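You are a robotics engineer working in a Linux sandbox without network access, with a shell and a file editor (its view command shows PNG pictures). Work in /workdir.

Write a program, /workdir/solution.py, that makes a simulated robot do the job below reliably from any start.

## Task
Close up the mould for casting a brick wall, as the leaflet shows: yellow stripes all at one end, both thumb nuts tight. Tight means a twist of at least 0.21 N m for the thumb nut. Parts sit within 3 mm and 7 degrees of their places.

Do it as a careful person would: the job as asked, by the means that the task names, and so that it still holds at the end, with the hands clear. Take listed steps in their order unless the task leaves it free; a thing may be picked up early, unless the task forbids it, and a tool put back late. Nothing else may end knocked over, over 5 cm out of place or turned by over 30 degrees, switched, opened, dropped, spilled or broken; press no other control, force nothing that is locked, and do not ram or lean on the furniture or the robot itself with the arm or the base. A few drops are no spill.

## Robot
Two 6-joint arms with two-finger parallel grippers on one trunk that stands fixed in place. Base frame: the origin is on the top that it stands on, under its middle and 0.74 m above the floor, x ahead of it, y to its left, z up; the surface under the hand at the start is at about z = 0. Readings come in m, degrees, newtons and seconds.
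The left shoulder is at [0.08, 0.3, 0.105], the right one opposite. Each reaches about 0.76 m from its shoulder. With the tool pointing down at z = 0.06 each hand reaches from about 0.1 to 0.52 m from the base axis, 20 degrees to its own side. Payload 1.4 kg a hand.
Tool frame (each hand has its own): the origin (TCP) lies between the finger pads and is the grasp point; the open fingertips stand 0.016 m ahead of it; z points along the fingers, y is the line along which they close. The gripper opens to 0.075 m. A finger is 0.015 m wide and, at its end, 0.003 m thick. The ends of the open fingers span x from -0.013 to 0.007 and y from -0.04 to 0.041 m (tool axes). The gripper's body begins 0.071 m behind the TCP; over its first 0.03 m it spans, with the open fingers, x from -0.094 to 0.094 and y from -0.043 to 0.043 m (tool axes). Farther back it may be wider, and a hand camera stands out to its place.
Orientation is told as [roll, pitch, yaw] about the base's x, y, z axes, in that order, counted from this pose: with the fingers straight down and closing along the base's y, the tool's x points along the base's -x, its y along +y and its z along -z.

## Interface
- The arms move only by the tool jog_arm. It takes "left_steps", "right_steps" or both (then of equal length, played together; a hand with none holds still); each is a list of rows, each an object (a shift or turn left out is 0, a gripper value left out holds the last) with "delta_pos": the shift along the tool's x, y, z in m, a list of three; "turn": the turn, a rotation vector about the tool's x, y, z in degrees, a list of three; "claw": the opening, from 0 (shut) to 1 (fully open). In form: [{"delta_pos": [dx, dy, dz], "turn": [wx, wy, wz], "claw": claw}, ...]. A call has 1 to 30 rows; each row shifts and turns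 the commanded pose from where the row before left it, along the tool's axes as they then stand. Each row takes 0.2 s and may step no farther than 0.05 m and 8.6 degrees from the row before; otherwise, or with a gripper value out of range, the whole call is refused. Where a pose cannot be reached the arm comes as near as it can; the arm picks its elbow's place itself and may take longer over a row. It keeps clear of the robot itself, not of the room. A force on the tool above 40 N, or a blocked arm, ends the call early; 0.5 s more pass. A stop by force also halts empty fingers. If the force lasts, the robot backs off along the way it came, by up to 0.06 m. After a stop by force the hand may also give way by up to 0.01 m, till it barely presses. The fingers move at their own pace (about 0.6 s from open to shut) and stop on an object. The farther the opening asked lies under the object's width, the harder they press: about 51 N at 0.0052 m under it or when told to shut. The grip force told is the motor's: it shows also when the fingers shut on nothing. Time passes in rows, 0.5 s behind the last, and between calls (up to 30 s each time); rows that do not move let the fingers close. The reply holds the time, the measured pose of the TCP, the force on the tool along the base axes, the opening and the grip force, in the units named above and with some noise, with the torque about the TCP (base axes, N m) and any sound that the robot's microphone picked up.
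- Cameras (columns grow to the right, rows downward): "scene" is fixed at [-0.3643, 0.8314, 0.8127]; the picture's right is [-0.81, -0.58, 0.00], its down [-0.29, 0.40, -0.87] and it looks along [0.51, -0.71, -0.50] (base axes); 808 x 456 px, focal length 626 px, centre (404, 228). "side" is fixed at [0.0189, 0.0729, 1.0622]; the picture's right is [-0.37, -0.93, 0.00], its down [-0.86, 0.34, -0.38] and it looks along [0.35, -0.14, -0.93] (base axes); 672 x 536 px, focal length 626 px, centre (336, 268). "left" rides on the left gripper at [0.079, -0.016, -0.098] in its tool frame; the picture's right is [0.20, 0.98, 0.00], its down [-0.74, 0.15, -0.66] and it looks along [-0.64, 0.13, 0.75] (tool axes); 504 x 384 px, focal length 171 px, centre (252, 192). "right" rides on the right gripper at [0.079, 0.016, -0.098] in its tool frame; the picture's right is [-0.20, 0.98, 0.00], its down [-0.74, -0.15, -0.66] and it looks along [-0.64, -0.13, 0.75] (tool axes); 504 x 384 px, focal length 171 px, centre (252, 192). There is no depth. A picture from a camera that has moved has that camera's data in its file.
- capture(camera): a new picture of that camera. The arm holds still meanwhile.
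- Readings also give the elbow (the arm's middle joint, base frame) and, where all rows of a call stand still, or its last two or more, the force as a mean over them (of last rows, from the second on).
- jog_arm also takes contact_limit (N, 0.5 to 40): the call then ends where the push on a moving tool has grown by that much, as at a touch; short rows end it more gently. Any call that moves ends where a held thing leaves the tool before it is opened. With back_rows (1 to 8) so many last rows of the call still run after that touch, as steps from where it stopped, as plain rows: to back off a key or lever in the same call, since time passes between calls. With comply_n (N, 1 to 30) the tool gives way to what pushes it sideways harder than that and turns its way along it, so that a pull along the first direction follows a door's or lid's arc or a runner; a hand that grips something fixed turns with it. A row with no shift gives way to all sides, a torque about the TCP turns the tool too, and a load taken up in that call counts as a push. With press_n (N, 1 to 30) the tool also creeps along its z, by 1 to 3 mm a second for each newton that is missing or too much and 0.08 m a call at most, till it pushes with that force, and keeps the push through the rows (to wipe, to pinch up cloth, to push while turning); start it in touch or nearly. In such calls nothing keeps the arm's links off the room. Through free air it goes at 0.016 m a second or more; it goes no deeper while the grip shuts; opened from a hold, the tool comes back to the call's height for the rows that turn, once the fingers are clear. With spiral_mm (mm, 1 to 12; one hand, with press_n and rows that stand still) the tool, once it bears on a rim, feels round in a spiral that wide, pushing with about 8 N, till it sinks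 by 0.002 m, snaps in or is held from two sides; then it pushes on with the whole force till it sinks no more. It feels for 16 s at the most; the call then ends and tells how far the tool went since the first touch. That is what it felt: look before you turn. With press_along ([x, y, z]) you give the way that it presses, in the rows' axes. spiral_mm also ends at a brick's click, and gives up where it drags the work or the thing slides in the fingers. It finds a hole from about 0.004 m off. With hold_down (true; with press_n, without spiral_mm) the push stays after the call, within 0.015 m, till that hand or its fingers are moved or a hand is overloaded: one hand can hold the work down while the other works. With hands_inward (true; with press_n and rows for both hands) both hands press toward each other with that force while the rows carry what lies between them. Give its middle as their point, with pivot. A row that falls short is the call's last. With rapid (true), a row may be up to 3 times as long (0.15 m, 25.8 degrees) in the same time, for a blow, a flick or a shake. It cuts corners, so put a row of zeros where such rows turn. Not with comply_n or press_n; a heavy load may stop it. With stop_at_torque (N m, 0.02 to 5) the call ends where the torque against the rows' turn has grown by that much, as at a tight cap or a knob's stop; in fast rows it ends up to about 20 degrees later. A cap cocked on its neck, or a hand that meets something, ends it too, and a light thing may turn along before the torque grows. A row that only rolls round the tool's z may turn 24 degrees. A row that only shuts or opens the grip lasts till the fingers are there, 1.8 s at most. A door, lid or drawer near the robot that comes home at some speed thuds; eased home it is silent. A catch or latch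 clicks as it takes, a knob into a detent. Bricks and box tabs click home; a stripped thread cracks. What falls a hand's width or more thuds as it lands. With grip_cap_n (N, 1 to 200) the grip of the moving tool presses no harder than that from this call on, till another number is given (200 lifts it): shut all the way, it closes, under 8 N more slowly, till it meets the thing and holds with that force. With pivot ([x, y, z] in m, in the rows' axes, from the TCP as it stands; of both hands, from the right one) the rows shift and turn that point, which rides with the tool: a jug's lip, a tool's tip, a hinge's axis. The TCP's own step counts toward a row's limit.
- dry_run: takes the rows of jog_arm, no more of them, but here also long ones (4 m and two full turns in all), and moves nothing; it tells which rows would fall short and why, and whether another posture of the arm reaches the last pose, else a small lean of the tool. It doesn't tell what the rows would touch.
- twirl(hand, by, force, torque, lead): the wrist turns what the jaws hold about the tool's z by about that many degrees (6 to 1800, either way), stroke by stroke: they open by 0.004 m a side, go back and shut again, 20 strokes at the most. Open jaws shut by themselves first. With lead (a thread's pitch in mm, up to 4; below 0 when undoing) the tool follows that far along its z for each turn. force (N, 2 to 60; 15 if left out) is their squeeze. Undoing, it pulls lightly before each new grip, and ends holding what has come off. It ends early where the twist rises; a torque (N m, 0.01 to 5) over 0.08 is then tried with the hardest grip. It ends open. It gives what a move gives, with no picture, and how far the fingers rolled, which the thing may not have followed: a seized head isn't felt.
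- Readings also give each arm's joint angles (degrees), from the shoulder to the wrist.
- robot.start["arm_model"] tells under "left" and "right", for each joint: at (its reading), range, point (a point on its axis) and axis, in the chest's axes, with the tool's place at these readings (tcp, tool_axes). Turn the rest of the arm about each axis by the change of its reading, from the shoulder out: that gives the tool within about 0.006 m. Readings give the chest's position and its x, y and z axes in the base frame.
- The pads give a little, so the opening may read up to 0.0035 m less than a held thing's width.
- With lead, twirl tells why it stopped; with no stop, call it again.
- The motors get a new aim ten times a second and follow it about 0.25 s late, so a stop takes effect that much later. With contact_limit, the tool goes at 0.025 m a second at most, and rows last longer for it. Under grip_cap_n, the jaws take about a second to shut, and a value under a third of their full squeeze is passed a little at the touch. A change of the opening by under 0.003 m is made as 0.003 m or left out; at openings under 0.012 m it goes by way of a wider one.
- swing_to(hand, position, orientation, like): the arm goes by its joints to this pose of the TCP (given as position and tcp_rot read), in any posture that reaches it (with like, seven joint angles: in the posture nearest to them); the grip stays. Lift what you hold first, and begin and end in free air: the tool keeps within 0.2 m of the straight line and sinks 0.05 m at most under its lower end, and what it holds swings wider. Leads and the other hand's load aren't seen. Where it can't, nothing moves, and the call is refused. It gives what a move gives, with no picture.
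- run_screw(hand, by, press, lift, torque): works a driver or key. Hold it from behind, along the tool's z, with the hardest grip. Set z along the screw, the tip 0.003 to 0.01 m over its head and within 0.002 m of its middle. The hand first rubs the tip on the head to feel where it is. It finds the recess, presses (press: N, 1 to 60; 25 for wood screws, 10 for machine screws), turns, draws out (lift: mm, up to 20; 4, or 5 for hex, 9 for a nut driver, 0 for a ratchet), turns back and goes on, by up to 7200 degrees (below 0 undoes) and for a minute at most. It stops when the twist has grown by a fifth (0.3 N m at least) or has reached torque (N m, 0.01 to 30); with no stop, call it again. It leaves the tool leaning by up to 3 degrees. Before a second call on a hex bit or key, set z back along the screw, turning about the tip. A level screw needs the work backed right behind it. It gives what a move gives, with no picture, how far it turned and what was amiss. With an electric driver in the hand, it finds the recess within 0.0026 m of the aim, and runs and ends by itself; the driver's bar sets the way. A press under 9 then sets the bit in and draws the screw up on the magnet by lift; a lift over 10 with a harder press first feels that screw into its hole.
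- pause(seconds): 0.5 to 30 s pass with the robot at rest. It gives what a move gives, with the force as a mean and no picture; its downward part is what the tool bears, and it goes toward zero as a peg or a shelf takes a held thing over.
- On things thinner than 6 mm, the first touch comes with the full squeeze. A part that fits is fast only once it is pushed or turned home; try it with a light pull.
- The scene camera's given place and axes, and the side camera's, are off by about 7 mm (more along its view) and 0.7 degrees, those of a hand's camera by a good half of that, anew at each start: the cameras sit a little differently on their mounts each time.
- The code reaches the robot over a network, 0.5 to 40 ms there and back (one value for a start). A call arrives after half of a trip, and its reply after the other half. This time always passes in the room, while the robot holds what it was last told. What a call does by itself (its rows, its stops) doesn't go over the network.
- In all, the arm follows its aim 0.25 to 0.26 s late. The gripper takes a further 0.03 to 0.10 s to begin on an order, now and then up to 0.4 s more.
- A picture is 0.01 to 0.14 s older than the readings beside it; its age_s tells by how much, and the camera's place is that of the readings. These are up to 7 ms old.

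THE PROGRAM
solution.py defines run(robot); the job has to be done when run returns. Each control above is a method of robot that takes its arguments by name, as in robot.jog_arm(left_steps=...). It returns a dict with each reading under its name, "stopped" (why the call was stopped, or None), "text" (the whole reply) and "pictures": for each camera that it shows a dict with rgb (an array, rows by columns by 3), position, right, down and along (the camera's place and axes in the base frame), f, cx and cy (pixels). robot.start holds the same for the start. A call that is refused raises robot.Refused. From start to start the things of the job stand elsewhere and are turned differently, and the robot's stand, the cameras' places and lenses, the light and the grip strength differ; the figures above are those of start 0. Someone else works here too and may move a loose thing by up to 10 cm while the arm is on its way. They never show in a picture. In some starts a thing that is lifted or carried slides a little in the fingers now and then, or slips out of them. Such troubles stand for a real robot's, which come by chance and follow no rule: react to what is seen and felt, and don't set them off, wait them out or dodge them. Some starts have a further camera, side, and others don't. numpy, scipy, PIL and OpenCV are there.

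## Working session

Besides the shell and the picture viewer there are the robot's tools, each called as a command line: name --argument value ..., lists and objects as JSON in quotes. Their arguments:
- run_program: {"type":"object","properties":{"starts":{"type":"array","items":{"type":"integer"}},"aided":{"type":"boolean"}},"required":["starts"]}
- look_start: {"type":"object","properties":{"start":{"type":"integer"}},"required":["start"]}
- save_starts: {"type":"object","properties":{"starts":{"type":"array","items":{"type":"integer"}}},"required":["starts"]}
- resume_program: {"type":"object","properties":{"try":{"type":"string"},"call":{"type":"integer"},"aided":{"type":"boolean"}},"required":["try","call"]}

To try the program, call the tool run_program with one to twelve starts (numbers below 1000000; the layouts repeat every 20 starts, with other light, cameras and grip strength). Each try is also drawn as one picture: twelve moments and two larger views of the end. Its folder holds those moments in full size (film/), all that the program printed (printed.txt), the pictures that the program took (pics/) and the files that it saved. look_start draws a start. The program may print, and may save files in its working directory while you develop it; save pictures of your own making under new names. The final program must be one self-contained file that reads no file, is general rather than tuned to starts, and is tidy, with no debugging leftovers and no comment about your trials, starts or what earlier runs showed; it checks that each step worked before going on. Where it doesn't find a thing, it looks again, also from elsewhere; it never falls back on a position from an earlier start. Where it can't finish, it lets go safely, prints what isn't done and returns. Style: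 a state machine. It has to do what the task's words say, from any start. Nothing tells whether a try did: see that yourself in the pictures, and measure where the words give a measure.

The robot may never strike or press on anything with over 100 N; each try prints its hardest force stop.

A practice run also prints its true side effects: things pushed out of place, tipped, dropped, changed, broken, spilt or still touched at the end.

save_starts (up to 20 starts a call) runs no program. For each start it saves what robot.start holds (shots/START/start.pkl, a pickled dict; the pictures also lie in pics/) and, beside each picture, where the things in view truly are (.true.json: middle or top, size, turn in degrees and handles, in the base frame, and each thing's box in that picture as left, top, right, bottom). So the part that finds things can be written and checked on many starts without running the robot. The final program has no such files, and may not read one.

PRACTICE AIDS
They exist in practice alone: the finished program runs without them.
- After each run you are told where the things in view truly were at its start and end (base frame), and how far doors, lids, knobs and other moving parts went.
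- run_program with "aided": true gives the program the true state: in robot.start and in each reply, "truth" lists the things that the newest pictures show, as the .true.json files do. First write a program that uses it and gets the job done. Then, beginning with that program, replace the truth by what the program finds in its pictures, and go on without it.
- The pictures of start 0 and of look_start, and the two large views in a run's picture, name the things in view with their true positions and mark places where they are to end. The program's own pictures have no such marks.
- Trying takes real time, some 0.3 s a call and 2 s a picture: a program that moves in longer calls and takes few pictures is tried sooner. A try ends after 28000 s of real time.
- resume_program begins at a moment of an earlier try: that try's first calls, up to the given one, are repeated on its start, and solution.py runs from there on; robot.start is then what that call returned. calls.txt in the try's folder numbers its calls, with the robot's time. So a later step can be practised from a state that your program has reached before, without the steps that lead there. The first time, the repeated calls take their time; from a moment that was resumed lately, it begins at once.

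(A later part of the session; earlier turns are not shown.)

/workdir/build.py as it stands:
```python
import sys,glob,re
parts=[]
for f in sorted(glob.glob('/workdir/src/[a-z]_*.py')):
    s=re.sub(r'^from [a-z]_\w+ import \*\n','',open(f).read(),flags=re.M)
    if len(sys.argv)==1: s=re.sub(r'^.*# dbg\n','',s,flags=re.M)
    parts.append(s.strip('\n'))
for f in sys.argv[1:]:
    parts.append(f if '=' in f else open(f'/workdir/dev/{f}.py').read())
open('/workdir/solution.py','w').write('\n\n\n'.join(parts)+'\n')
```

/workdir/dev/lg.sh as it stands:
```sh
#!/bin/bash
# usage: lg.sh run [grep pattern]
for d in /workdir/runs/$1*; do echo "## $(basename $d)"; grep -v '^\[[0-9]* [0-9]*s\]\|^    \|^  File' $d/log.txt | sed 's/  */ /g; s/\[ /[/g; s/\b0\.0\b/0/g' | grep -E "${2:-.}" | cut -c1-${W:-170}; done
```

```bash
cd /workdir && W=140 dev/lg.sh 052 '==|Trouble|SIDE|HIDE|confirm|searched|released|stop|END|EXC|missing|gone'
```

```text
## 052_start285
 confirm 152 window core [166.3 -164.5 12.5] 0.80 0.72 -> 0.80 0.72 False 0 T[-0.3 -0.5 0.5] 0
 confirm 167 window core [-73.9 -247.4 12.5] 0.82 0.62 -> 0.82 0.62 False 0 T[-0.1 -0.6 0.5] 0
missing []
SIDE vent core 0.3682139871450977 left
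 [stop] 194 jog_arm stopped in row 5 (left hand): the force on the tool changed by as much as was asked; the commanded pose now lies on the 
HIDE [-79.8 172.3 12.5]
 searched [-20.0 -320.0 220.0 -80.0] ['vent core']
 searched [-140.0 -440.0 340.0 40.0] ['vent core']
 searched [-280.0 -650.0 400.0 80.0] ['vent core']
 confirm 345 vent core [223.0 73.5 6.5] 0.35 0.29 -> 0.35 0.29 False 90 T[-301.0 100.5 6.5] 0
 confirm 365 vent core [194.2 80.6 42.2] 0.29 0.15 -> 0.58 0.53 True 95 T[-272.2 93.4 -29.2] 0
 searched [-280.0 -650.0 400.0 80.0] ['vent core']
 confirm 408 vent core [-79.4 173.6 12.5] 0.66 0.95 -> 0.66 0.95 False 0 T[1.4 0.4 0.5] 0
 searched [-280.0 60.0 0 500.0] []
== lower mould half right 0.1 lean 0 
 458 released 0.97 [-0.3 -0.1 -0 0 0 0.1] T[-0.2 0 0] 0
== window core right 0.6 lean 15 
 499 released 0.53 [0.2 0.1 0 -0 0 -0] T[-0.1 -0.5 0.5] 0
== vent core right 0.7 lean 22 
 535 released 0.81 [0 0.1 -0 -0 0 -0] T[-0.2 -0.4 0.5] 0
END 535 calls 545.7 s; real 431 MB 403 cpu 97
## 052_start304
 confirm 108 window core [-64.9 -294.9 12.5] 0.79 0.59 -> 0.79 0.59 False 0 T[-0.1 -0.1 0.5] 0
missing []
SIDE vent core 0.3122450584302238 left
 [stop] 129 jog_arm stopped in row 5 (left hand): the force on the tool changed by as much as was asked; the commanded pose now lies on the 
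HIDE [-74.5 232.1 12.5]
 gone window core 0.04 117 T[-97.9 -2.4 0.5] 0
 confirm 151 window core [-33.5 -166.3 14.5] 0.10 0.08 -> 0.20 0.21 True 117 T[-97.5 -4.7 -1.5] 0
 confirm 164 window core [-24.1 -85.2 5.4] 0.15 0.18 -> 0.32 0.30 True 92 T[-106.9 -85.8 7.6] 0
 confirm 176 window core [-21.4 -86.1 5.9] 0.17 0.13 -> 0.29 0.21 True 94 T[-109.6 -84.9 7.1] 0
 confirm 189 window core [97.6 -209.5 20.0] 0.33 0.32 -> 0.33 0.32 False 90 T[-162.6 -85.5 -7.0] 0
 searched [-20.0 -320.0 220.0 -80.0] ['vent core', 'window core']
 confirm 222 window core [-130.4 -170.9 12.5] 0.67 0.51 -> 0.67 0.51 False 0 T[-0.6 -0.1 0.5] 0
 searched [-140.0 -440.0 340.0 40.0] ['vent core']
 confirm 264 vent core [-268.6 -230.0 39.3] 0.20 0.08 -> 0.29 0.21 True 42 T[195.6 461.0 -26.3] 0
 searched [-280.0 -650.0 400.0 80.0] ['vent core']
 searched [-280.0 -650.0 400.0 80.0] ['vent core']
 confirm 332 vent core [-73.2 232.4 14.5] 0.73 0.99 -> 0.83 1.05 True 2 T[0.2 -1.4 -1.5] 0
 searched [-280.0 60.0 0 500.0] []
== lower mould half left 0.8 lean 15 
 368 released 0.94 [-0.5 0.4 0 -0 -0 0.2] T[-0.1 -0.6 0] 0
== window core right 0 lean 0 
 393 released 0.74 [0.1 0 0 0 0 -0.1] T[-0.4 -1.1 0.5] 0
== vent core left 1.5 lean 30 
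 [stop] 399 jog_arm stopped in row 8 (left hand): the force on the tool changed by as much as was asked; the commanded pose now lies on the 
 [stop] 400 jog_arm stopped in row 3 (left hand): the force on the tool changed by as much as was asked; the commanded pose now lies on the 
Trouble: the fingers missed the vent core.
 confirm 421 vent core [-73.5 232.7 12.5] 0.79 0.98 -> 0.79 0.98 False 0 T[0.5 -1.7 0.5] 0
 searched [-193.2 112.2 0 352.2] []
== vent core left 1.5 lean 30 
Trouble: the vent core has jammed.
Trouble: the vent core did not go in.
 [stop] 473 jog_arm stopped in row 14 (left hand): the held thing left the tool; the commanded pose is now the measured one
Trouble: the vent core slipped out of the left hand.
 confirm 493 vent core [-147.7 -99.9 12.5] 0.67 0.84 -> 0.67 0.84 False 0 T[-0.3 -0.1 0.5] 0
 searched [-280.0 -214.6 -41.3 25.4] []
== vent core right 0.5 lean 0 
 532 released 0.81 [-0.4 0.2 0 -0 -0 0] T[0.3 -0.3 0.6] 0
END 532 calls 787.8 s; real 628 MB 408 cpu 158
```

```bash
cd /workdir && python3 build.py && awk 'length>120 {print FILENAME": "FNR": "$0}' solution.py; python3 -c "import solution"; grep -n "dbg\|truth\|open(" solution.py; cp solution.py dev/final_053.py
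```

```text
(no output)
```

run_program --starts '[325,323,320,327,331,333,336,322]'

```text
start 325: the program ran to its end; ended at 1081 s after 715 calls; force stops 0; side effects: none; picture: runs/053_start325/film.png
truly, at the start (base frame, m): mould clamp base middle [0.256, -0.323, 0.04], turned 86.0 degrees; lower mould half middle [0.193, -0.143, 0.009], turned 8.0 degrees; window core middle [0.401, -0.18, 0.013], turned -97.0 degrees; door core middle [0.314, -0.157, 0.013], turned -170.0 degrees; window core middle [0.161, -0.263, 0.013], turned 101.0 degrees; round vent core middle [0.35, 0.001, 0.013], turned 57.0 degrees; upper mould half middle [0.449, -0.063, 0.008], turned -86.0 degrees; plywood clamp plate middle [0.43, -0.325, 0.015], turned -90.0 degrees; pressure collar middle [0.473, -0.565, 0.005], turned 60.0 degrees; pouring cup middle [0.125, -0.543, 0.018], turned 109.0 degrees; air riser middle [0.364, -0.286, 0.019], turned 104.0 degrees; air riser middle [0.07, -0.538, 0.019], turned 32.0 degrees; thumb nut middle [0.235, -0.49, 0.008], turned 53.0 degrees; thumb nut middle [0.336, -0.515, 0.008], turned 64.0 degrees; water butt middle [0.475, 0.266, 0.015], turned -90.0 degrees; goods shed base middle [0.346, 0.35, 0.01], turned -90.0 degrees
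truly, at the end (base frame, m): mould clamp base middle [0.255, -0.323, 0.04], turned 86.0 degrees; lower mould half middle [0.255, -0.323, 0.018], turned 86.0 degrees; window core middle [0.252, -0.303, 0.026], turned 176.0 degrees; door core middle [0.257, -0.331, 0.026], turned 86.0 degrees; window core middle [0.248, -0.359, 0.026], turned -4.0 degrees; round vent core middle [0.252, -0.28, 0.027], turned 95.0 degrees; upper mould half middle [0.255, -0.323, 0.035], turned 86.0 degrees; plywood clamp plate middle [0.255, -0.324, 0.048], turned 86.0 degrees; pressure collar middle [0.263, -0.228, 0.058], turned 80.0 degrees; pressure collar middle [0.248, -0.419, 0.058], turned 133.0 degrees; pouring cup middle [0.25, -0.381, 0.061], turned 76.0 degrees; air riser middle [0.245, -0.263, 0.063], turned 101.0 degrees; air riser middle [0.273, -0.265, 0.063], turned 8.0 degrees; thumb nut middle [0.247, -0.419, 0.07], turned -79.0 degrees; thumb nut middle [0.262, -0.228, 0.07], turned 131.0 degrees; goods shed base middle [0.346, 0.35, 0.01], turned -90.0 degrees
Trouble: the vent core slipped out of the right hand.
Trouble: the thumb nut is not where it was.
Trouble: the thumb nut is not tight yet.
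The mould is closed up and both thumb nuts are tight.

start 323: the program ran to its end; ended at 974 s after 912 calls; force stops 0; side effects: none; picture: runs/053_start323/film.png
truly, at the start (base frame, m): mould clamp base middle [0.25, -0.323, 0.04], turned -89.0 degrees; lower mould half middle [0.136, -0.14, 0.009], turned 169.0 degrees; window core middle [0.174, -0.35, 0.013], turned -56.0 degrees; door core middle [0.319, -0.285, 0.013], turned 174.0 degrees; window core middle [0.382, -0.199, 0.013], turned 99.0 degrees; round vent core middle [0.449, -0.41, 0.013], turned 112.0 degrees; upper mould half middle [0.338, -0.089, 0.008], turned -135.0 degrees; plywood clamp plate middle [0.38, -0.375, 0.015], turned -90.0 degrees; pressure collar middle [0.443, -0.233, 0.005], turned 173.0 degrees; pressure collar middle [0.126, -0.452, 0.005], turned 169.0 degrees; pouring cup middle [0.445, -0.616, 0.018], turned 148.0 degrees; air riser middle [0.176, -0.532, 0.019], turned 163.0 degrees; air riser middle [0.393, -0.695, 0.019], turned 111.0 degrees; thumb nut middle [0.301, -0.519, 0.008], turned -51.0 degrees; thumb nut middle [0.253, -0.599, 0.008], turned 71.0 degrees; brick chimney middle [0.425, 0.322, 0.021], turned -90.0 degrees
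truly, at the end (base frame, m): mould clamp base middle [0.25, -0.322, 0.04], turned -89.0 degrees; lower mould half middle [0.25, -0.322, 0.018], turned -89.0 degrees; window core middle [0.253, -0.286, 0.026], turned -89.0 degrees; door core middle [0.247, -0.314, 0.026], turned 91.0 degrees; window core middle [0.254, -0.342, 0.026], turned -179.0 degrees; round vent core middle [0.257, -0.365, 0.026], turned -167.0 degrees; upper mould half middle [0.25, -0.322, 0.035], turned -89.0 degrees; plywood clamp plate middle [0.25, -0.322, 0.048], turned -89.0 degrees; pressure collar middle [0.252, -0.418, 0.058], turned 68.0 degrees; pressure collar middle [0.248, -0.227, 0.058], turned -69.0 degrees; pouring cup middle [0.249, -0.265, 0.061], turned -122.0 degrees; air riser middle [0.236, -0.382, 0.062], turned -176.0 degrees; air riser middle [0.264, -0.382, 0.062], turned -174.0 degrees; thumb nut middle [0.248, -0.226, 0.07], turned -85.0 degrees; thumb nut middle [0.252, -0.418, 0.07], turned 64.0 degrees; goods shed base middle [0.296, 0.3, 0.01], turned -90.0 degrees
The mould is closed up and both thumb nuts are tight.

start 320: the program ran to its end; ended at 980 s after 741 calls; force stops 0; side effects: none; picture: runs/053_start320/film.png
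truly, at the start (base frame, m): mould clamp base middle [0.221, -0.166, 0.04], turned -172.0 degrees; lower mould half middle [0.247, 0.151, 0.009], turned -120.0 degrees; window core middle [0.396, 0.139, 0.013], turned -176.0 degrees; door core middle [0.264, -0.048, 0.013], turned -133.0 degrees; window core middle [0.365, 0.082, 0.013], turned -101.0 degrees; round vent core middle [0.547, 0.179, 0.013], turned 13.0 degrees; upper mould half middle [0.455, 0.105, 0.008], turned -90.0 degrees; plywood clamp plate middle [0.43, -0.122, 0.015], turned -89.0 degrees; pressure collar middle [0.263, -0.349, 0.005], turned -142.0 degrees; pressure collar middle [0.539, -0.392, 0.005], turned 144.0 degrees; air riser middle [0.37, -0.181, 0.019], turned 123.0 degrees; air riser middle [0.391, -0.333, 0.019], turned 36.0 degrees; thumb nut middle [0.315, -0.379, 0.008], turned -31.0 degrees; thumb nut middle [0.318, -0.433, 0.008], turned -73.0 degrees; slate roof middle [0.43, 0.335, 0.026], turned -90.0 degrees; grooved timber post middle [0.31, 0.277, 0.041], turned -90.0 degrees
truly, at the end (base frame, m): mould clamp base middle [0.22, -0.163, 0.04], turned -173.0 degrees; lower mould half middle [0.22, -0.163, 0.018], turned -173.0 degrees; window core middle [0.2, -0.169, 0.026], turned 97.0 degrees; door core middle [0.227, -0.159, 0.026], turned -174.0 degrees; window core middle [0.256, -0.163, 0.026], turned -84.0 degrees; round vent core middle [0.178, -0.174, 0.027], turned -52.0 degrees; upper mould half middle [0.219, -0.163, 0.035], turned -174.0 degrees; plywood clamp plate middle [0.219, -0.163, 0.048], turned -173.0 degrees; pressure collar middle [0.315, -0.152, 0.058], turned -111.0 degrees; pressure collar middle [0.125, -0.174, 0.058], turned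 -54.0 degrees; pouring cup middle [0.277, -0.157, 0.061], turned 104.0 degrees; air riser middle [0.158, -0.156, 0.063], turned 160.0 degrees; air riser middle [0.162, -0.184, 0.063], turned 144.0 degrees; thumb nut middle [0.315, -0.152, 0.07], turned -125.0 degrees; thumb nut middle [0.125, -0.175, 0.07], turned 46.0 degrees; grooved timber post middle [0.26, 0.373, 0.041], turned -90.0 degrees
The mould is closed up and both thumb nuts are tight.

start 327: the program ran to its end; ended at 986 s after 597 calls; force stops 0; side effects: none; picture: runs/053_start327/film.png
truly, at the start (base frame, m): mould clamp base middle [0.221, -0.185, 0.04], turned 92.0 degrees; lower mould half middle [0.128, 0.08, 0.009], turned 94.0 degrees; window core middle [0.286, 0.003, 0.013], turned 47.0 degrees; door core middle [0.269, 0.132, 0.013], turned -145.0 degrees; window core middle [0.1, -0.153, 0.013], turned -130.0 degrees; round vent core middle [0.146, -0.12, 0.013], turned 55.0 degrees; upper mould half middle [0.346, 0.154, 0.008], turned 80.0 degrees; plywood clamp plate middle [0.38, -0.125, 0.015], turned -90.0 degrees; pressure collar middle [0.442, -0.279, 0.005], turned -114.0 degrees; pressure collar middle [0.319, -0.371, 0.005], turned 148.0 degrees; pouring cup middle [0.3, -0.05, 0.018], turned -20.0 degrees; air riser middle [0.499, -0.388, 0.019], turned 96.0 degrees; air riser middle [0.323, -0.246, 0.019], turned -94.0 degrees; thumb nut middle [0.214, -0.341, 0.008], turned 66.0 degrees; thumb nut middle [0.283, -0.42, 0.008], turned 77.0 degrees; slate roof middle [0.38, 0.335, 0.026], turned -90.0 degrees
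truly, at the end (base frame, m): mould clamp base middle [0.221, -0.186, 0.04], turned 92.0 degrees; lower mould half middle [0.221, -0.186, 0.018], turned 92.0 degrees; window core middle [0.216, -0.166, 0.026], turned 2.0 degrees; door core middle [0.224, -0.194, 0.026], turned -88.0 degrees; window core middle [0.218, -0.222, 0.026], turned -178.0 degrees; round vent core middle [0.214, -0.143, 0.027], turned -32.0 degrees; upper mould half middle [0.221, -0.186, 0.035], turned 92.0 degrees; plywood clamp plate middle [0.221, -0.185, 0.048], turned 92.0 degrees; pressure collar middle [0.219, -0.09, 0.058], turned -133.0 degrees; pressure collar middle [0.224, -0.281, 0.058], turned 138.0 degrees; pouring cup middle [0.223, -0.243, 0.061], turned -12.0 degrees; air riser middle [0.206, -0.125, 0.063], turned 134.0 degrees; air riser middle [0.233, -0.124, 0.063], turned -53.0 degrees; thumb nut middle [0.225, -0.282, 0.07], turned 14.0 degrees; thumb nut middle [0.218, -0.09, 0.07], turned -3.0 degrees; grooved timber post middle [0.26, 0.325, 0.041], turned -90.0 degrees
The mould is closed up and both thumb nuts are tight.

start 331: the program ran to its end; ended at 984 s after 681 calls; force stops 0; side effects: none; picture: runs/053_start331/film.png
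truly, at the start (base frame, m): mould clamp base middle [0.219, -0.069, 0.04], turned 178.0 degrees; lower mould half middle [0.279, 0.124, 0.009], turned -90.0 degrees; window core middle [0.452, 0.016, 0.013], turned -30.0 degrees; door core middle [0.314, 0.014, 0.013], turned -146.0 degrees; window core middle [0.495, -0.108, 0.013], turned 20.0 degrees; round vent core middle [0.221, 0.011, 0.013], turned 22.0 degrees; upper mould half middle [0.427, 0.159, 0.008], turned 166.0 degrees; plywood clamp plate middle [0.43, -0.125, 0.015], turned -90.0 degrees; pressure collar middle [0.228, -0.147, 0.005], turned 163.0 degrees; pressure collar middle [0.277, -0.308, 0.005], turned 74.0 degrees; pouring cup middle [0.344, -0.208, 0.018], turned -115.0 degrees; air riser middle [0.48, -0.298, 0.019], turned -86.0 degrees; air riser middle [0.296, -0.403, 0.019], turned -104.0 degrees; thumb nut middle [0.243, -0.21, 0.008], turned 126.0 degrees; thumb nut middle [0.177, -0.344, 0.008], turned 154.0 degrees; slate roof middle [0.43, 0.335, 0.026], turned -90.0 degrees
truly, at the end (base frame, m): mould clamp base middle [0.219, -0.068, 0.04], turned 178.0 degrees; lower mould half middle [0.218, -0.068, 0.018], turned 178.0 degrees; window core middle [0.198, -0.071, 0.026], turned 177.0 degrees; door core middle [0.226, -0.065, 0.026], turned 178.0 degrees; window core middle [0.254, -0.073, 0.026], turned 87.0 degrees; round vent core middle [0.175, -0.072, 0.026], turned 50.0 degrees; upper mould half middle [0.217, -0.068, 0.035], turned 177.0 degrees; plywood clamp plate middle [0.218, -0.067, 0.048], turned 178.0 degrees; pressure collar middle [0.124, -0.064, 0.058], turned -81.0 degrees; pressure collar middle [0.314, -0.071, 0.058], turned 107.0 degrees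; pouring cup middle [0.276, -0.07, 0.061], turned -111.0 degrees; air riser middle [0.157, -0.08, 0.062], turned -4.0 degrees; air riser middle [0.159, -0.051, 0.062], turned -74.0 degrees; thumb nut middle [0.123, -0.065, 0.07], turned 161.0 degrees; thumb nut middle [0.314, -0.071, 0.07], turned 123.0 degrees; grooved timber post middle [0.26, 0.325, 0.041], turned -90.0 degrees
Trouble: the upper mould half is not where it was.
The mould is closed up and both thumb nuts are tight.

start 333: the program ran to its end; ended at 1146 s after 682 calls; force stops 0; side effects: none; picture: runs/053_start333/film.png
truly, at the start (base frame, m): mould clamp base middle [0.227, -0.233, 0.04], turned -92.0 degrees; lower mould half middle [0.208, 0.039, 0.009], turned -39.0 degrees; window core middle [0.331, 0.103, 0.013], turned 179.0 degrees; door core middle [0.036, -0.105, 0.013], turned -108.0 degrees; window core middle [0.012, -0.176, 0.013], turned 165.0 degrees; round vent core middle [0.398, -0.234, 0.013], turned -95.0 degrees; upper mould half middle [0.364, -0.019, 0.008], turned -79.0 degrees; plywood clamp plate middle [0.33, -0.225, 0.015], turned -90.0 degrees; pressure collar middle [0.097, -0.43, 0.005], turned 143.0 degrees; pressure collar middle [0.372, -0.407, 0.005], turned -53.0 degrees; pouring cup middle [0.18, -0.399, 0.018], turned 39.0 degrees; air riser middle [0.266, -0.541, 0.019], turned -43.0 degrees; air riser middle [0.39, -0.281, 0.019], turned -138.0 degrees; thumb nut middle [0.255, -0.41, 0.008], turned 116.0 degrees; thumb nut middle [0.152, -0.494, 0.008], turned 133.0 degrees; water butt middle [0.375, 0.366, 0.015], turned -90.0 degrees
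truly, at the end (base frame, m): mould clamp base middle [0.227, -0.233, 0.04], turned -92.0 degrees; lower mould half middle [0.227, -0.233, 0.018], turned -92.0 degrees; window core middle [0.23, -0.254, 0.026], turned 178.0 degrees; round vent core middle [0.231, -0.276, 0.026], turned 176.0 degrees; upper mould half middle [0.227, -0.234, 0.035], turned -92.0 degrees; plywood clamp plate middle [0.226, -0.233, 0.048], turned -92.0 degrees; pressure collar middle [0.23, -0.138, 0.058], turned 144.0 degrees; pressure collar middle [0.222, -0.329, 0.058], turned 6.0 degrees; pouring cup middle [0.228, -0.176, 0.061], turned -164.0 degrees; air riser middle [0.21, -0.293, 0.063], turned 46.0 degrees; air riser middle [0.238, -0.294, 0.063], turned 167.0 degrees; thumb nut middle [0.223, -0.329, 0.07], turned 117.0 degrees; thumb nut middle [0.231, -0.137, 0.07], turned 50.0 degrees; grooved timber post middle [0.21, 0.273, 0.041], turned -90.0 degrees; grooved timber post middle [0.16, 0.273, 0.041], turned -90.0 degrees; grooved timber post middle [0.21, 0.225, 0.041], turned -90.0 degrees
Trouble: the door core is not where it was.
Trouble: the fingers missed the collar.
Trouble: the collar did not go in.
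Trouble: the collar has jammed.
The mould is closed up and both thumb nuts are tight.

start 336: the program ran to its end; ended at 1002 s after 661 calls; force stops 0; side effects: none; picture: runs/053_start336/film.png
truly, at the start (base frame, m): mould clamp base middle [0.201, -0.109, 0.04], turned -85.0 degrees; lower mould half middle [0.134, 0.113, 0.009], turned 157.0 degrees; window core middle [0.24, 0.178, 0.013], turned 150.0 degrees; door core middle [0.409, -0.065, 0.013], turned 162.0 degrees; window core middle [0.279, 0.075, 0.013], turned -118.0 degrees; round vent core middle [0.424, 0.143, 0.013], turned 44.0 degrees; upper mould half middle [0.355, 0.105, 0.008], turned -90.0 degrees; plywood clamp plate middle [0.33, -0.125, 0.015], turned -90.0 degrees; pressure collar middle [-0.005, -0.184, 0.005], turned -127.0 degrees; pressure collar middle [0.23, -0.406, 0.005], turned -104.0 degrees; pouring cup middle [0.095, -0.073, 0.018], turned 45.0 degrees; air riser middle [-0.031, -0.28, 0.019], turned 13.0 degrees; air riser middle [0.368, -0.286, 0.019], turned -180.0 degrees; thumb nut middle [0.204, -0.296, 0.008], turned 168.0 degrees; thumb nut middle [0.374, -0.415, 0.008], turned -51.0 degrees; slate roof middle [0.33, 0.335, 0.026], turned -90.0 degrees
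truly, at the end (base frame, m): mould clamp base middle [0.201, -0.109, 0.04], turned -85.0 degrees; lower mould half middle [0.201, -0.11, 0.018], turned -85.0 degrees; window core middle [0.207, -0.129, 0.026], turned -175.0 degrees; door core middle [0.198, -0.102, 0.026], turned 95.0 degrees; window core middle [0.202, -0.074, 0.026], turned -175.0 degrees; round vent core middle [0.211, -0.152, 0.026], turned -153.0 degrees; upper mould half middle [0.202, -0.111, 0.035], turned -85.0 degrees; plywood clamp plate middle [0.201, -0.109, 0.048], turned -85.0 degrees; pressure collar middle [0.192, -0.014, 0.058], turned 130.0 degrees; pressure collar middle [0.209, -0.205, 0.058], turned -101.0 degrees; pouring cup middle [0.196, -0.052, 0.061], turned 100.0 degrees; air riser middle [0.192, -0.17, 0.063], turned 58.0 degrees; air riser middle [0.22, -0.168, 0.063], turned -159.0 degrees; thumb nut middle [0.193, -0.014, 0.07], turned 117.0 degrees; thumb nut middle [0.21, -0.205, 0.07], turned -47.0 degrees; grooved timber post middle [0.21, 0.325, 0.041], turned -90.0 degrees
The mould is closed up and both thumb nuts are tight.

start 322: the program ran to its end; ended at 932 s after 614 calls; force stops 0; side effects: none; picture: runs/053_start322/film.png
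truly, at the start (base frame, m): mould clamp base middle [0.231, -0.497, 0.04], turned 180.0 degrees; lower mould half middle [0.302, -0.369, 0.009], turned -179.0 degrees; window core middle [0.312, -0.312, 0.013], turned 130.0 degrees; door core middle [0.264, -0.291, 0.013], turned 134.0 degrees; window core middle [0.344, -0.111, 0.013], turned -40.0 degrees; round vent core middle [0.426, -0.258, 0.013], turned 43.0 degrees; upper mould half middle [0.438, -0.155, 0.008], turned -77.0 degrees; plywood clamp plate middle [0.43, -0.425, 0.015], turned -90.0 degrees; pressure collar middle [0.501, -0.388, 0.005], turned 127.0 degrees; pressure collar middle [0.51, -0.586, 0.005], turned -90.0 degrees; pouring cup middle [0.453, -0.682, 0.018], turned -33.0 degrees; air riser middle [0.1, -0.586, 0.019], turned -176.0 degrees; air riser middle [0.065, -0.556, 0.019], turned -179.0 degrees; thumb nut middle [0.287, -0.673, 0.008], turned -55.0 degrees; thumb nut middle [0.377, -0.703, 0.008], turned 78.0 degrees; brick chimney middle [0.475, 0.272, 0.021], turned -90.0 degrees
truly, at the end (base frame, m): mould clamp base middle [0.231, -0.497, 0.04], turned 179.0 degrees; lower mould half middle [0.231, -0.497, 0.018], turned 179.0 degrees; window core middle [0.266, -0.501, 0.026], turned -1.0 degrees; door core middle [0.239, -0.494, 0.026], turned 179.0 degrees; window core middle [0.211, -0.501, 0.026], turned -1.0 degrees; round vent core middle [0.187, -0.502, 0.026], turned -29.0 degrees; upper mould half middle [0.23, -0.496, 0.035], turned 180.0 degrees; plywood clamp plate middle [0.23, -0.497, 0.048], turned 180.0 degrees; pressure collar middle [0.326, -0.498, 0.058], turned 161.0 degrees; pressure collar middle [0.135, -0.496, 0.058], turned -162.0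 degrees; pouring cup middle [0.288, -0.497, 0.061], turned -22.0 degrees; air riser middle [0.17, -0.511, 0.062], turned -164.0 degrees; air riser middle [0.17, -0.483, 0.062], turned -52.0 degrees; thumb nut middle [0.327, -0.498, 0.07], turned 157.0 degrees; thumb nut middle [0.135, -0.496, 0.07], turned -14.0 degrees; window panel middle [0.353, 0.427, 0.035], turned -90.0 degrees
The mould is closed up and both thumb nuts are tight.
```

```bash
cd /workdir && ls runs/053_start333/film; export OMP_NUM_THREADS=1; python3 dev/seq.py 053_start333 | awk '{t=$3+0} t>370 && t<680' | cut -c1-130 | head -60
```

```text
00_0s.png
01_39s.png
02_69s.png
03_113s.png
04_199s.png
05_282s.png
06_349s.png
07_496s.png
08_696s.png
09_908s.png
10_1007s.png
11_1146s.png
196 229_right 373s  2.0 2.8 [ 18. -11. 126.  65.  89.  25.] [ 222. -224.   75.]
198 231_right 375s  1.8 [ 18.  -9. 129.  61.  89.  25.] [ 223. -224.   55.]
200 233_right 376s  1.1 [ 19.  -9. 129.  60.  89.  25.] [ 223. -223.   55.]
206 239_right 386s  1.7 3.3 0.9 1.4 1.9 [ 19. -10. 123.  68.  89.  25.] [ 224. -223.   86.]
209 243_right 392s  2.3 3.8 [ 47.  38.  67.  75.  89. -50.] [361. -24.  66.]
212 246_right 396s  2.6 2.1 [ 47.  40.  74.  66.  89. -50.] [360. -21.  23.]
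215 249_right 402s  2.0 3.7 [ 32. -15. 128.  67.  89. -52.] [ 222. -235.   79.]
217 251_right 404s  1.7 [ 32. -14. 130.  64.  89. -51.] [ 224. -234.   66.]
224 258_right 412s  1.6 1.3 1.2 0.9 1.3 2.0 [ 33. -14. 125.  71.  90. -50.] [ 224. -235.   92.]
227 262_right 417s  3.4 1.8 [ 23.   6. 110.  64.  89. -63.] [ 325. -230.   72.]
230 265_right 421s  2.6 1.3 [ 22.  10. 117.  54.  89. -63.] [ 329. -229.   29.]
233 268_right 426s  2.0 3.0 [ 32. -15. 120.  76.  89. -52.] [ 223. -236.  117.]
235 270_right 428s  1.6 [ 32. -16. 123.  73.  89. -52.] [ 222. -237.  103.]
237 272_right 429s  1.0 [ 31. -15. 123.  73.  89. -52.] [ 223. -238.  103.]
248 284_right 446s  1.7 1.3 1.3 1.4 1.3 1.3 4.6 0.9 1.4 1.9 [ 34. -14. 122.  74.  92. -49.] [ 224. -234.  104.]
251 287_right 453s  2.1 5.1 [-57.  -6. 129.  71.  97. -22.] [ 104. -434.   65.]
258 294_right 463s  1.7 1.2 1.3 1.2 1.9 2.5 [-53. -30. 129.  72. 109. -26.] [  86. -451.  124.]
260 297_right 466s  2.8 [-43. -27. 117.  82.  99. -78.] [ 139. -466.  173.]
263 300_right 474s  6.4 1.1 [-69. -40. 128.  80.  88.  65.] [ 147. -399.  136.]
265 302_right 476s  2.1 [-89. -29. 120.  76.  87.  14.] [  82. -447.  146.]
267 304_right 478s  2.8 [-93. -31. 124.  72. 101.  72.] [  59. -485.  138.]
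269 306_right 483s  4.5 [-102.  -52.  142.   58.   87.   36.] [  63. -457.  106.]
271 308_right 486s  3.3 [-129.  -49.  143.   61.   94.   84.] [ -22. -450.  101.]
273 310_right 489s  2.5 [-72. -41. 136.  63. 111.  90.] [ 101. -484.  116.]
275 313_right 496s  7.0 [-70. -26. 133.  69.  86. -43.] [  91. -439.   84.]
278 316_right 500s  2.1 1.8 [-51.   1. 126.  73. 101. -22.] [ 108. -436.   63.]
283 321_right 505s  2.5 1.1 0.9 0.8 [-55.   5. 132.  64. 100. -18.] [ 102. -432.   26.]
286 324_right 514s  2.0 6.7 [ 69.  -7. 120.  72. 111. -73.] [ 226. -143.  114.]
288 326_right 515s  1.4 [ 69.  -6. 120.  71. 111. -73.] [ 226. -140.  107.]
290 328_right 516s  1.1 [ 69.  -6. 121.  70. 110. -73.] [ 225. -140.  107.]
295 334_right 538s  1.7 16.7 2.0 1.1 [ 70.  -7. 120.  72. 111. -73.] [ 224. -141.  115.]
297 336_right 539s  1.2 [ 69.  -6. 119.  73. 109. -73.] [ 223. -139.  114.]
299 338_right 540s  1.1 [ 69.  -6. 119.  73. 109. -73.] [ 223. -139.  115.]
307 347_right 570s  1.7 1.4 1.3 16.7 1.6 1.9 5.1 [-32.  17. 104.  77. 102. -30.] [ 226. -469.   75.]
315 355_right 581s  2.6 1.5 1.0 1.3 1.9 1.8 1.6 [-39.   7. 113.  67.  94. -28.] [ 214. -469.   63.]
318 358_right 585s  2.6 1.3 [-42.  11. 119.  58.  94. -22.] [ 209. -471.   22.]
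321 361_right 591s  2.0 3.8 [ 28.  -2. 111.  74.  83.  65.] [ 235. -139.  111.]
323 364_right 592s  1.3 [ 28.  -1. 112.  74.  82.  65.] [ 232. -137.  107.]
334 375_right 622s  1.7 1.5 1.4 1.3 1.3 1.0 16.7 0.9 1.4 1.9 [ 27.  -2. 111.  75.  81.  63.] [ 232. -141.  114.]
337 379_right 626s  1.9 3.0 [-25.  21.  94.  65.  90.  45.] [ 372. -410.   63.]
340 382_right 630s  2.6 1.4 [-25.  23. 101.  56.  90.  51.] [ 374. -409.   19.]
343 385_right 635s  2.0 2.6 [-11. -14. 120.  74.  90.   6.] [ 222. -327.  112.]
345 387_right 637s  1.5 [-12. -14. 122.  73.  90.   5.] [ 220. -328.  104.]
347 389_right 638s  1.0 [-12. -14. 122.  72.  90.   5.] [ 221. -328.  103.]
356 398_right 649s  1.6 1.6 1.5 1.3 1.4 0.9 1.3 2.0 [-12. -14. 119.  75.  90.   5.] [ 222. -328.  114.]
359 401_right 655s  2.0 3.5 [-53. -12. 129.  63.  91. -88.] [ 147. -495.   65.]
362 404_right 659s  2.6 1.4 [-54.  -7. 136.  52.  91. -83.] [ 148. -497.   21.]
365 408_right 664s  2.0 3.6 [ 43.   1. 107.  72.  89.  -0.] [ 227. -140.  112.]
367 410_right 666s  1.3 [ 43.   1. 108.  71.  89.   0.] [ 226. -139.  106.]
369 412_right 667s  1.1 [ 43.   1. 108.  71.  89.   0.] [ 227. -139.  104.]
376 419_right 675s  1.7 1.3 1.2 0.9 1.3 2.0 [ 43.   1. 102.  78.  89.  -0.] [ 227. -139.  134.]
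```

run_program --starts '[341,350,352,355,357,358]'

```text
start 341: the program ran to its end; ended at 957 s after 459 calls; force stops 0; side effects: none; picture: runs/054_start341/film.png
truly, at the start (base frame, m): mould clamp base middle [0.308, -0.109, 0.04], turned -85.0 degrees; lower mould half middle [0.264, 0.063, 0.009], turned 177.0 degrees; window core middle [0.124, -0.094, 0.013], turned -8.0 degrees; door core middle [0.089, 0.099, 0.013], turned 150.0 degrees; window core middle [0.271, 0.216, 0.013], turned -81.0 degrees; round vent core middle [0.308, 0.144, 0.013], turned -50.0 degrees; upper mould half middle [0.457, 0.1, 0.008], turned -68.0 degrees; plywood clamp plate middle [0.43, -0.125, 0.015], turned -90.0 degrees; pressure collar middle [0.205, -0.066, 0.005], turned 132.0 degrees; pressure collar middle [0.138, -0.216, 0.005], turned 129.0 degrees; pouring cup middle [0.495, -0.036, 0.018], turned 127.0 degrees; air riser middle [0.475, -0.363, 0.019], turned 119.0 degrees; air riser middle [0.368, -0.338, 0.019], turned 135.0 degrees; thumb nut middle [0.31, -0.275, 0.008], turned 89.0 degrees; thumb nut middle [0.293, -0.417, 0.008], turned -100.0 degrees; slate roof middle [0.43, 0.335, 0.026], turned -90.0 degrees
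truly, at the end (base frame, m): mould clamp base middle [0.308, -0.109, 0.04], turned -85.0 degrees; lower mould half middle [0.308, -0.109, 0.018], turned -85.0 degrees; window core middle [0.309, -0.072, 0.027], turned -85.0 degrees; door core middle [0.152, 0.232, 0.013], turned 57.0 degrees; window core middle [0.291, -0.062, 0.03], turned 5.0 degrees; round vent core middle [0.304, -0.218, 0.019], turned 112.0 degrees; upper mould half middle [0.308, -0.11, 0.042], turned -85.0 degrees; plywood clamp plate middle [0.431, -0.125, 0.015], turned -90.0 degrees; pressure collar middle [0.205, -0.066, 0.005], turned 132.0 degrees; pressure collar middle [0.138, -0.216, 0.005], turned 129.0 degrees; pouring cup middle [0.495, -0.036, 0.018], turned 127.0 degrees; air riser middle [0.475, -0.363, 0.019], turned 119.0 degrees; air riser middle [0.368, -0.338, 0.019], turned 135.0 degrees; thumb nut middle [0.31, -0.275, 0.008], turned 89.0 degrees; thumb nut middle [0.293, -0.417, 0.008], turned -100.0 degrees; grooved timber post middle [0.26, 0.325, 0.041], turned -90.0 degrees
Trouble: the upper mould half may not sit in its place.
Trouble: the upper mould half has jammed.
Trouble: the upper mould half has jammed.
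Trouble: the upper mould half has jammed.
Trouble: the upper mould half has jammed.
Trouble: the upper mould half has jammed.
Trouble: the upper mould half has jammed.
Trouble: the upper mould half may not sit in its place.
Trouble: the upper mould half may not sit in its place.
Trouble: the upper mould half may not sit in its place.
Trouble: the upper mould half may not sit in its place.
Not done: step 4, upper mould half not placed; step 5, clamp plate not placed; step 6, collar not placed; step 6, collar not placed; step 7, thumb nut not placed; step 7, thumb nut not placed; step 8, air riser not placed; step 8, air riser not placed; step 8, pouring cup not placed; thumb nuts not tight.

start 350: the program ran to its end; ended at 1002 s after 761 calls; force stops 0; side effects: none; picture: runs/054_start350/film.png
truly, at the start (base frame, m): mould clamp base middle [0.235, -0.131, 0.04], turned -32.0 degrees; lower mould half middle [0.265, 0.148, 0.009], turned -169.0 degrees; window core middle [0.486, -0.039, 0.013], turned -46.0 degrees; door core middle [0.163, -0.007, 0.013], turned -97.0 degrees; window core middle [0.222, 0.049, 0.013], turned -119.0 degrees; round vent core middle [0.334, 0.216, 0.013], turned 94.0 degrees; upper mould half middle [0.451, 0.159, 0.008], turned -87.0 degrees; plywood clamp plate middle [0.43, -0.125, 0.015], turned -90.0 degrees; pressure collar middle [0.481, -0.347, 0.005], turned -35.0 degrees; pressure collar middle [0.329, -0.297, 0.005], turned -33.0 degrees; pouring cup middle [0.253, -0.35, 0.018], turned -99.0 degrees; air riser middle [0.181, -0.402, 0.019], turned 41.0 degrees; air riser middle [0.223, -0.429, 0.019], turned 56.0 degrees; thumb nut middle [0.265, -0.296, 0.008], turned -140.0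 degrees; thumb nut middle [0.312, -0.36, 0.008], turned 86.0 degrees; slate roof middle [0.43, 0.335, 0.026], turned -90.0 degrees
truly, at the end (base frame, m): mould clamp base middle [0.235, -0.131, 0.04], turned -32.0 degrees; lower mould half middle [0.235, -0.132, 0.018], turned -32.0 degrees; window core middle [0.254, -0.139, 0.026], turned -122.0 degrees; door core middle [0.227, -0.13, 0.026], turned 148.0 degrees; window core middle [0.206, -0.11, 0.026], turned -122.0 degrees; round vent core middle [0.275, -0.15, 0.026], turned -156.0 degrees; upper mould half middle [0.236, -0.132, 0.035], turned -32.0 degrees; plywood clamp plate middle [0.235, -0.132, 0.048], turned -32.0 degrees; pressure collar middle [0.316, -0.182, 0.058], turned -16.0 degrees; pressure collar middle [0.154, -0.08, 0.058], turned 21.0 degrees; pouring cup middle [0.186, -0.102, 0.061], turned -97.0 degrees; air riser middle [0.279, -0.175, 0.063], turned -1.0 degrees; air riser middle [0.294, -0.151, 0.063], turned 137.0 degrees; thumb nut middle [0.154, -0.081, 0.07], turned 139.0 degrees; thumb nut middle [0.316, -0.182, 0.07], turned 126.0 degrees; grooved timber post middle [0.26, 0.325, 0.041], turned -90.0 degrees
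The mould is closed up and both thumb nuts are tight.

start 352: the program ran to its end; ended at 1018 s after 718 calls; force stops 0; side effects: none; picture: runs/054_start352/film.png
truly, at the start (base frame, m): mould clamp base middle [0.163, -0.056, 0.04], turned -106.0 degrees; lower mould half middle [0.183, 0.202, 0.009], turned 161.0 degrees; window core middle [0.276, -0.021, 0.013], turned -107.0 degrees; door core middle [0.554, 0.146, 0.013], turned 156.0 degrees; window core middle [0.288, -0.116, 0.013], turned -18.0 degrees; round vent core middle [0.429, 0.068, 0.013], turned 1.0 degrees; upper mould half middle [0.395, 0.147, 0.008], turned -12.0 degrees; plywood clamp plate middle [0.43, -0.125, 0.015], turned -90.0 degrees; pressure collar middle [0.483, -0.359, 0.005], turned 160.0 degrees; pressure collar middle [0.362, -0.099, 0.005], turned -76.0 degrees; pouring cup middle [0.232, -0.314, 0.018], turned 72.0 degrees; air riser middle [0.187, -0.324, 0.019], turned 175.0 degrees; air riser middle [0.369, -0.166, 0.019], turned 116.0 degrees; thumb nut middle [0.328, -0.213, 0.008], turned 134.0 degrees; thumb nut middle [0.258, -0.223, 0.008], turned -53.0 degrees; slate roof middle [0.43, 0.335, 0.026], turned -90.0 degrees
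truly, at the end (base frame, m): mould clamp base middle [0.163, -0.056, 0.04], turned -106.0 degrees; lower mould half middle [0.162, -0.056, 0.018], turned -106.0 degrees; window core middle [0.161, -0.076, 0.026], turned -106.0 degrees; door core middle [0.162, -0.048, 0.026], turned 74.0 degrees; window core middle [0.176, -0.023, 0.026], turned -106.0 degrees; round vent core middle [0.156, -0.099, 0.026], turned -3.0 degrees; upper mould half middle [0.163, -0.056, 0.035], turned -106.0 degrees; plywood clamp plate middle [0.162, -0.056, 0.048], turned -106.0 degrees; pressure collar middle [0.136, -0.148, 0.058], turned -162.0 degrees; pressure collar middle [0.19, 0.036, 0.058], turned -50.0 degrees; pouring cup middle [0.178, 0.0, 0.061], turned 168.0 degrees; air riser middle [0.132, -0.109, 0.062], turned -32.0 degrees; air riser middle [0.159, -0.117, 0.062], turned 103.0 degrees; thumb nut middle [0.136, -0.148, 0.07], turned 127.0 degrees; thumb nut middle [0.189, 0.036, 0.07], turned -95.0 degrees; grooved timber post middle [0.26, 0.373, 0.041], turned -90.0 degrees
The mould is closed up and both thumb nuts are tight.

start 355: the program ran to its end; ended at 1095 s after 680 calls; force stops 0; side effects: none; picture: runs/054_start355/film.png
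truly, at the start (base frame, m): mould clamp base middle [0.164, -0.13, 0.04], turned -2.0 degrees; lower mould half middle [0.216, 0.019, 0.009], turned -167.0 degrees; window core middle [0.32, -0.15, 0.013], turned -10.0 degrees; door core middle [0.286, -0.217, 0.013], turned 8.0 degrees; window core middle [0.144, -0.334, 0.013], turned 96.0 degrees; round vent core middle [0.269, 0.116, 0.013], turned -128.0 degrees; upper mould half middle [0.384, -0.016, 0.008], turned -99.0 degrees; plywood clamp plate middle [0.38, -0.225, 0.015], turned -90.0 degrees; pressure collar middle [0.477, -0.447, 0.005], turned -12.0 degrees; pressure collar middle [0.303, -0.502, 0.005], turned 167.0 degrees; pouring cup middle [0.262, -0.296, 0.018], turned 81.0 degrees; air riser middle [0.216, -0.247, 0.019], turned 77.0 degrees; air riser middle [0.264, -0.255, 0.019], turned 89.0 degrees; thumb nut middle [0.301, -0.417, 0.008], turned -120.0 degrees; thumb nut middle [0.249, -0.42, 0.008], turned -5.0 degrees; slate roof middle [0.38, 0.235, 0.026], turned -90.0 degrees
truly, at the end (base frame, m): mould clamp base middle [0.164, -0.13, 0.04], turned -2.0 degrees; lower mould half middle [0.163, -0.13, 0.018], turned -2.0 degrees; window core middle [0.184, -0.127, 0.026], turned -2.0 degrees; door core middle [0.156, -0.133, 0.026], turned -2.0 degrees; window core middle [0.128, -0.125, 0.026], turned -92.0 degrees; round vent core middle [0.207, -0.126, 0.027], turned 22.0 degrees; upper mould half middle [0.164, -0.13, 0.035], turned -2.0 degrees; plywood clamp plate middle [0.164, -0.13, 0.048], turned -2.0 degrees; pressure collar middle [0.259, -0.134, 0.058], turned 114.0 degrees; pressure collar middle [0.068, -0.126, 0.058], turned -154.0 degrees; pouring cup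 middle [0.106, -0.128, 0.061], turned 104.0 degrees; air riser middle [0.223, -0.147, 0.063], turned 114.0 degrees; air riser middle [0.225, -0.119, 0.063], turned 97.0 degrees; thumb nut middle [0.26, -0.134, 0.07], turned -48.0 degrees; thumb nut middle [0.068, -0.127, 0.07], turned -48.0 degrees; grooved timber post middle [0.21, 0.273, 0.041], turned -90.0 degrees
Trouble: the lower mould half may not sit in its place.
The mould is closed up and both thumb nuts are tight.

start 357: the program ran to its end; ended at 951 s after 580 calls; force stops 0; side effects: none; picture: runs/054_start357/film.png
truly, at the start (base frame, m): mould clamp base middle [0.295, -0.12, 0.04], turned -90.0 degrees; lower mould half middle [0.158, 0.018, 0.009], turned -125.0 degrees; window core middle [0.249, 0.191, 0.013], turned 169.0 degrees; door core middle [0.498, 0.215, 0.013], turned 144.0 degrees; window core middle [0.496, -0.012, 0.013], turned 84.0 degrees; round vent core middle [0.384, 0.029, 0.013], turned -174.0 degrees; upper mould half middle [0.538, 0.148, 0.008], turned 6.0 degrees; plywood clamp plate middle [0.43, -0.125, 0.015], turned -90.0 degrees; pressure collar middle [0.224, -0.317, 0.005], turned 113.0 degrees; pressure collar middle [0.508, -0.163, 0.005], turned 73.0 degrees; pouring cup middle [0.373, -0.138, 0.018], turned 6.0 degrees; air riser middle [0.292, -0.423, 0.019], turned -178.0 degrees; air riser middle [0.38, -0.206, 0.019], turned 77.0 degrees; thumb nut middle [0.137, -0.211, 0.008], turned 135.0 degrees; thumb nut middle [0.218, -0.41, 0.008], turned 34.0 degrees; slate roof middle [0.43, 0.335, 0.026], turned -90.0 degrees
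truly, at the end (base frame, m): mould clamp base middle [0.295, -0.12, 0.04], turned -90.0 degrees; lower mould half middle [0.296, -0.12, 0.018], turned -90.0 degrees; window core middle [0.3, -0.14, 0.026], turned -180.0 degrees; door core middle [0.293, -0.112, 0.026], turned 90.0 degrees; window core middle [0.3, -0.084, 0.026], turned 90.0 degrees; round vent core middle [0.302, -0.164, 0.026], turned 116.0 degrees; upper mould half middle [0.296, -0.121, 0.035], turned -90.0 degrees; plywood clamp plate middle [0.295, -0.12, 0.048], turned -90.0 degrees; pressure collar middle [0.295, -0.024, 0.058], turned -150.0 degrees; pressure collar middle [0.295, -0.215, 0.058], turned 24.0 degrees; pouring cup middle [0.295, -0.062, 0.061], turned 75.0 degrees; air riser middle [0.281, -0.18, 0.063], turned -89.0 degrees; air riser middle [0.309, -0.18, 0.063], turned 86.0 degrees; thumb nut middle [0.296, -0.024, 0.07], turned -150.0 degrees; thumb nut middle [0.295, -0.216, 0.07], turned 43.0 degrees; grooved timber post middle [0.26, 0.325, 0.041], turned -90.0 degrees
The mould is closed up and both thumb nuts are tight.

start 358: the program ran to its end; ended at 1000 s after 603 calls; force stops 0; side effects: none; picture: runs/054_start358/film.png
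truly, at the start (base frame, m): mould clamp base middle [0.29, -0.121, 0.04], turned -87.0 degrees; lower mould half middle [0.242, 0.088, 0.009], turned 30.0 degrees; window core middle [0.287, 0.183, 0.013], turned -1.0 degrees; door core middle [0.438, 0.211, 0.013], turned 8.0 degrees; window core middle [0.369, -0.089, 0.013], turned -49.0 degrees; round vent core middle [0.212, -0.205, 0.013], turned -161.0 degrees; upper mould half middle [0.428, 0.085, 0.008], turned -71.0 degrees; plywood clamp plate middle [0.43, -0.125, 0.015], turned -90.0 degrees; pressure collar middle [0.176, -0.32, 0.005], turned 59.0 degrees; pressure collar middle [0.495, -0.232, 0.005], turned 95.0 degrees; pouring cup middle [0.507, -0.401, 0.018], turned -163.0 degrees; air riser middle [0.138, -0.183, 0.019], turned -79.0 degrees; air riser middle [0.238, -0.395, 0.019], turned -122.0 degrees; thumb nut middle [0.333, -0.297, 0.008], turned -138.0 degrees; thumb nut middle [0.331, -0.394, 0.008], turned 34.0 degrees; slate roof middle [0.43, 0.335, 0.026], turned -90.0 degrees
truly, at the end (base frame, m): mould clamp base middle [0.29, -0.121, 0.04], turned -87.0 degrees; lower mould half middle [0.29, -0.121, 0.018], turned -87.0 degrees; window core middle [0.295, -0.14, 0.026], turned 3.0 degrees; door core middle [0.287, -0.113, 0.026], turned 93.0 degrees; window core middle [0.292, -0.084, 0.026], turned -87.0 degrees; round vent core middle [0.299, -0.163, 0.027], turned 161.0 degrees; upper mould half middle [0.291, -0.121, 0.035], turned -87.0 degrees; plywood clamp plate middle [0.291, -0.121, 0.048], turned -87.0 degrees; pressure collar middle [0.286, -0.025, 0.058], turned -94.0 degrees; pressure collar middle [0.295, -0.216, 0.058], turned 31.0 degrees; pouring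 cup middle [0.288, -0.063, 0.061], turned -97.0 degrees; air riser middle [0.28, -0.182, 0.063], turned -13.0 degrees; air riser middle [0.307, -0.18, 0.063], turned -116.0 degrees; thumb nut middle [0.285, -0.025, 0.07], turned 177.0 degrees; thumb nut middle [0.295, -0.216, 0.07], turned 44.0 degrees; grooved timber post middle [0.26, 0.325, 0.041], turned -90.0 degrees
Trouble: the thumb nut slipped out of the right hand.
The mould is closed up and both thumb nuts are tight.
```

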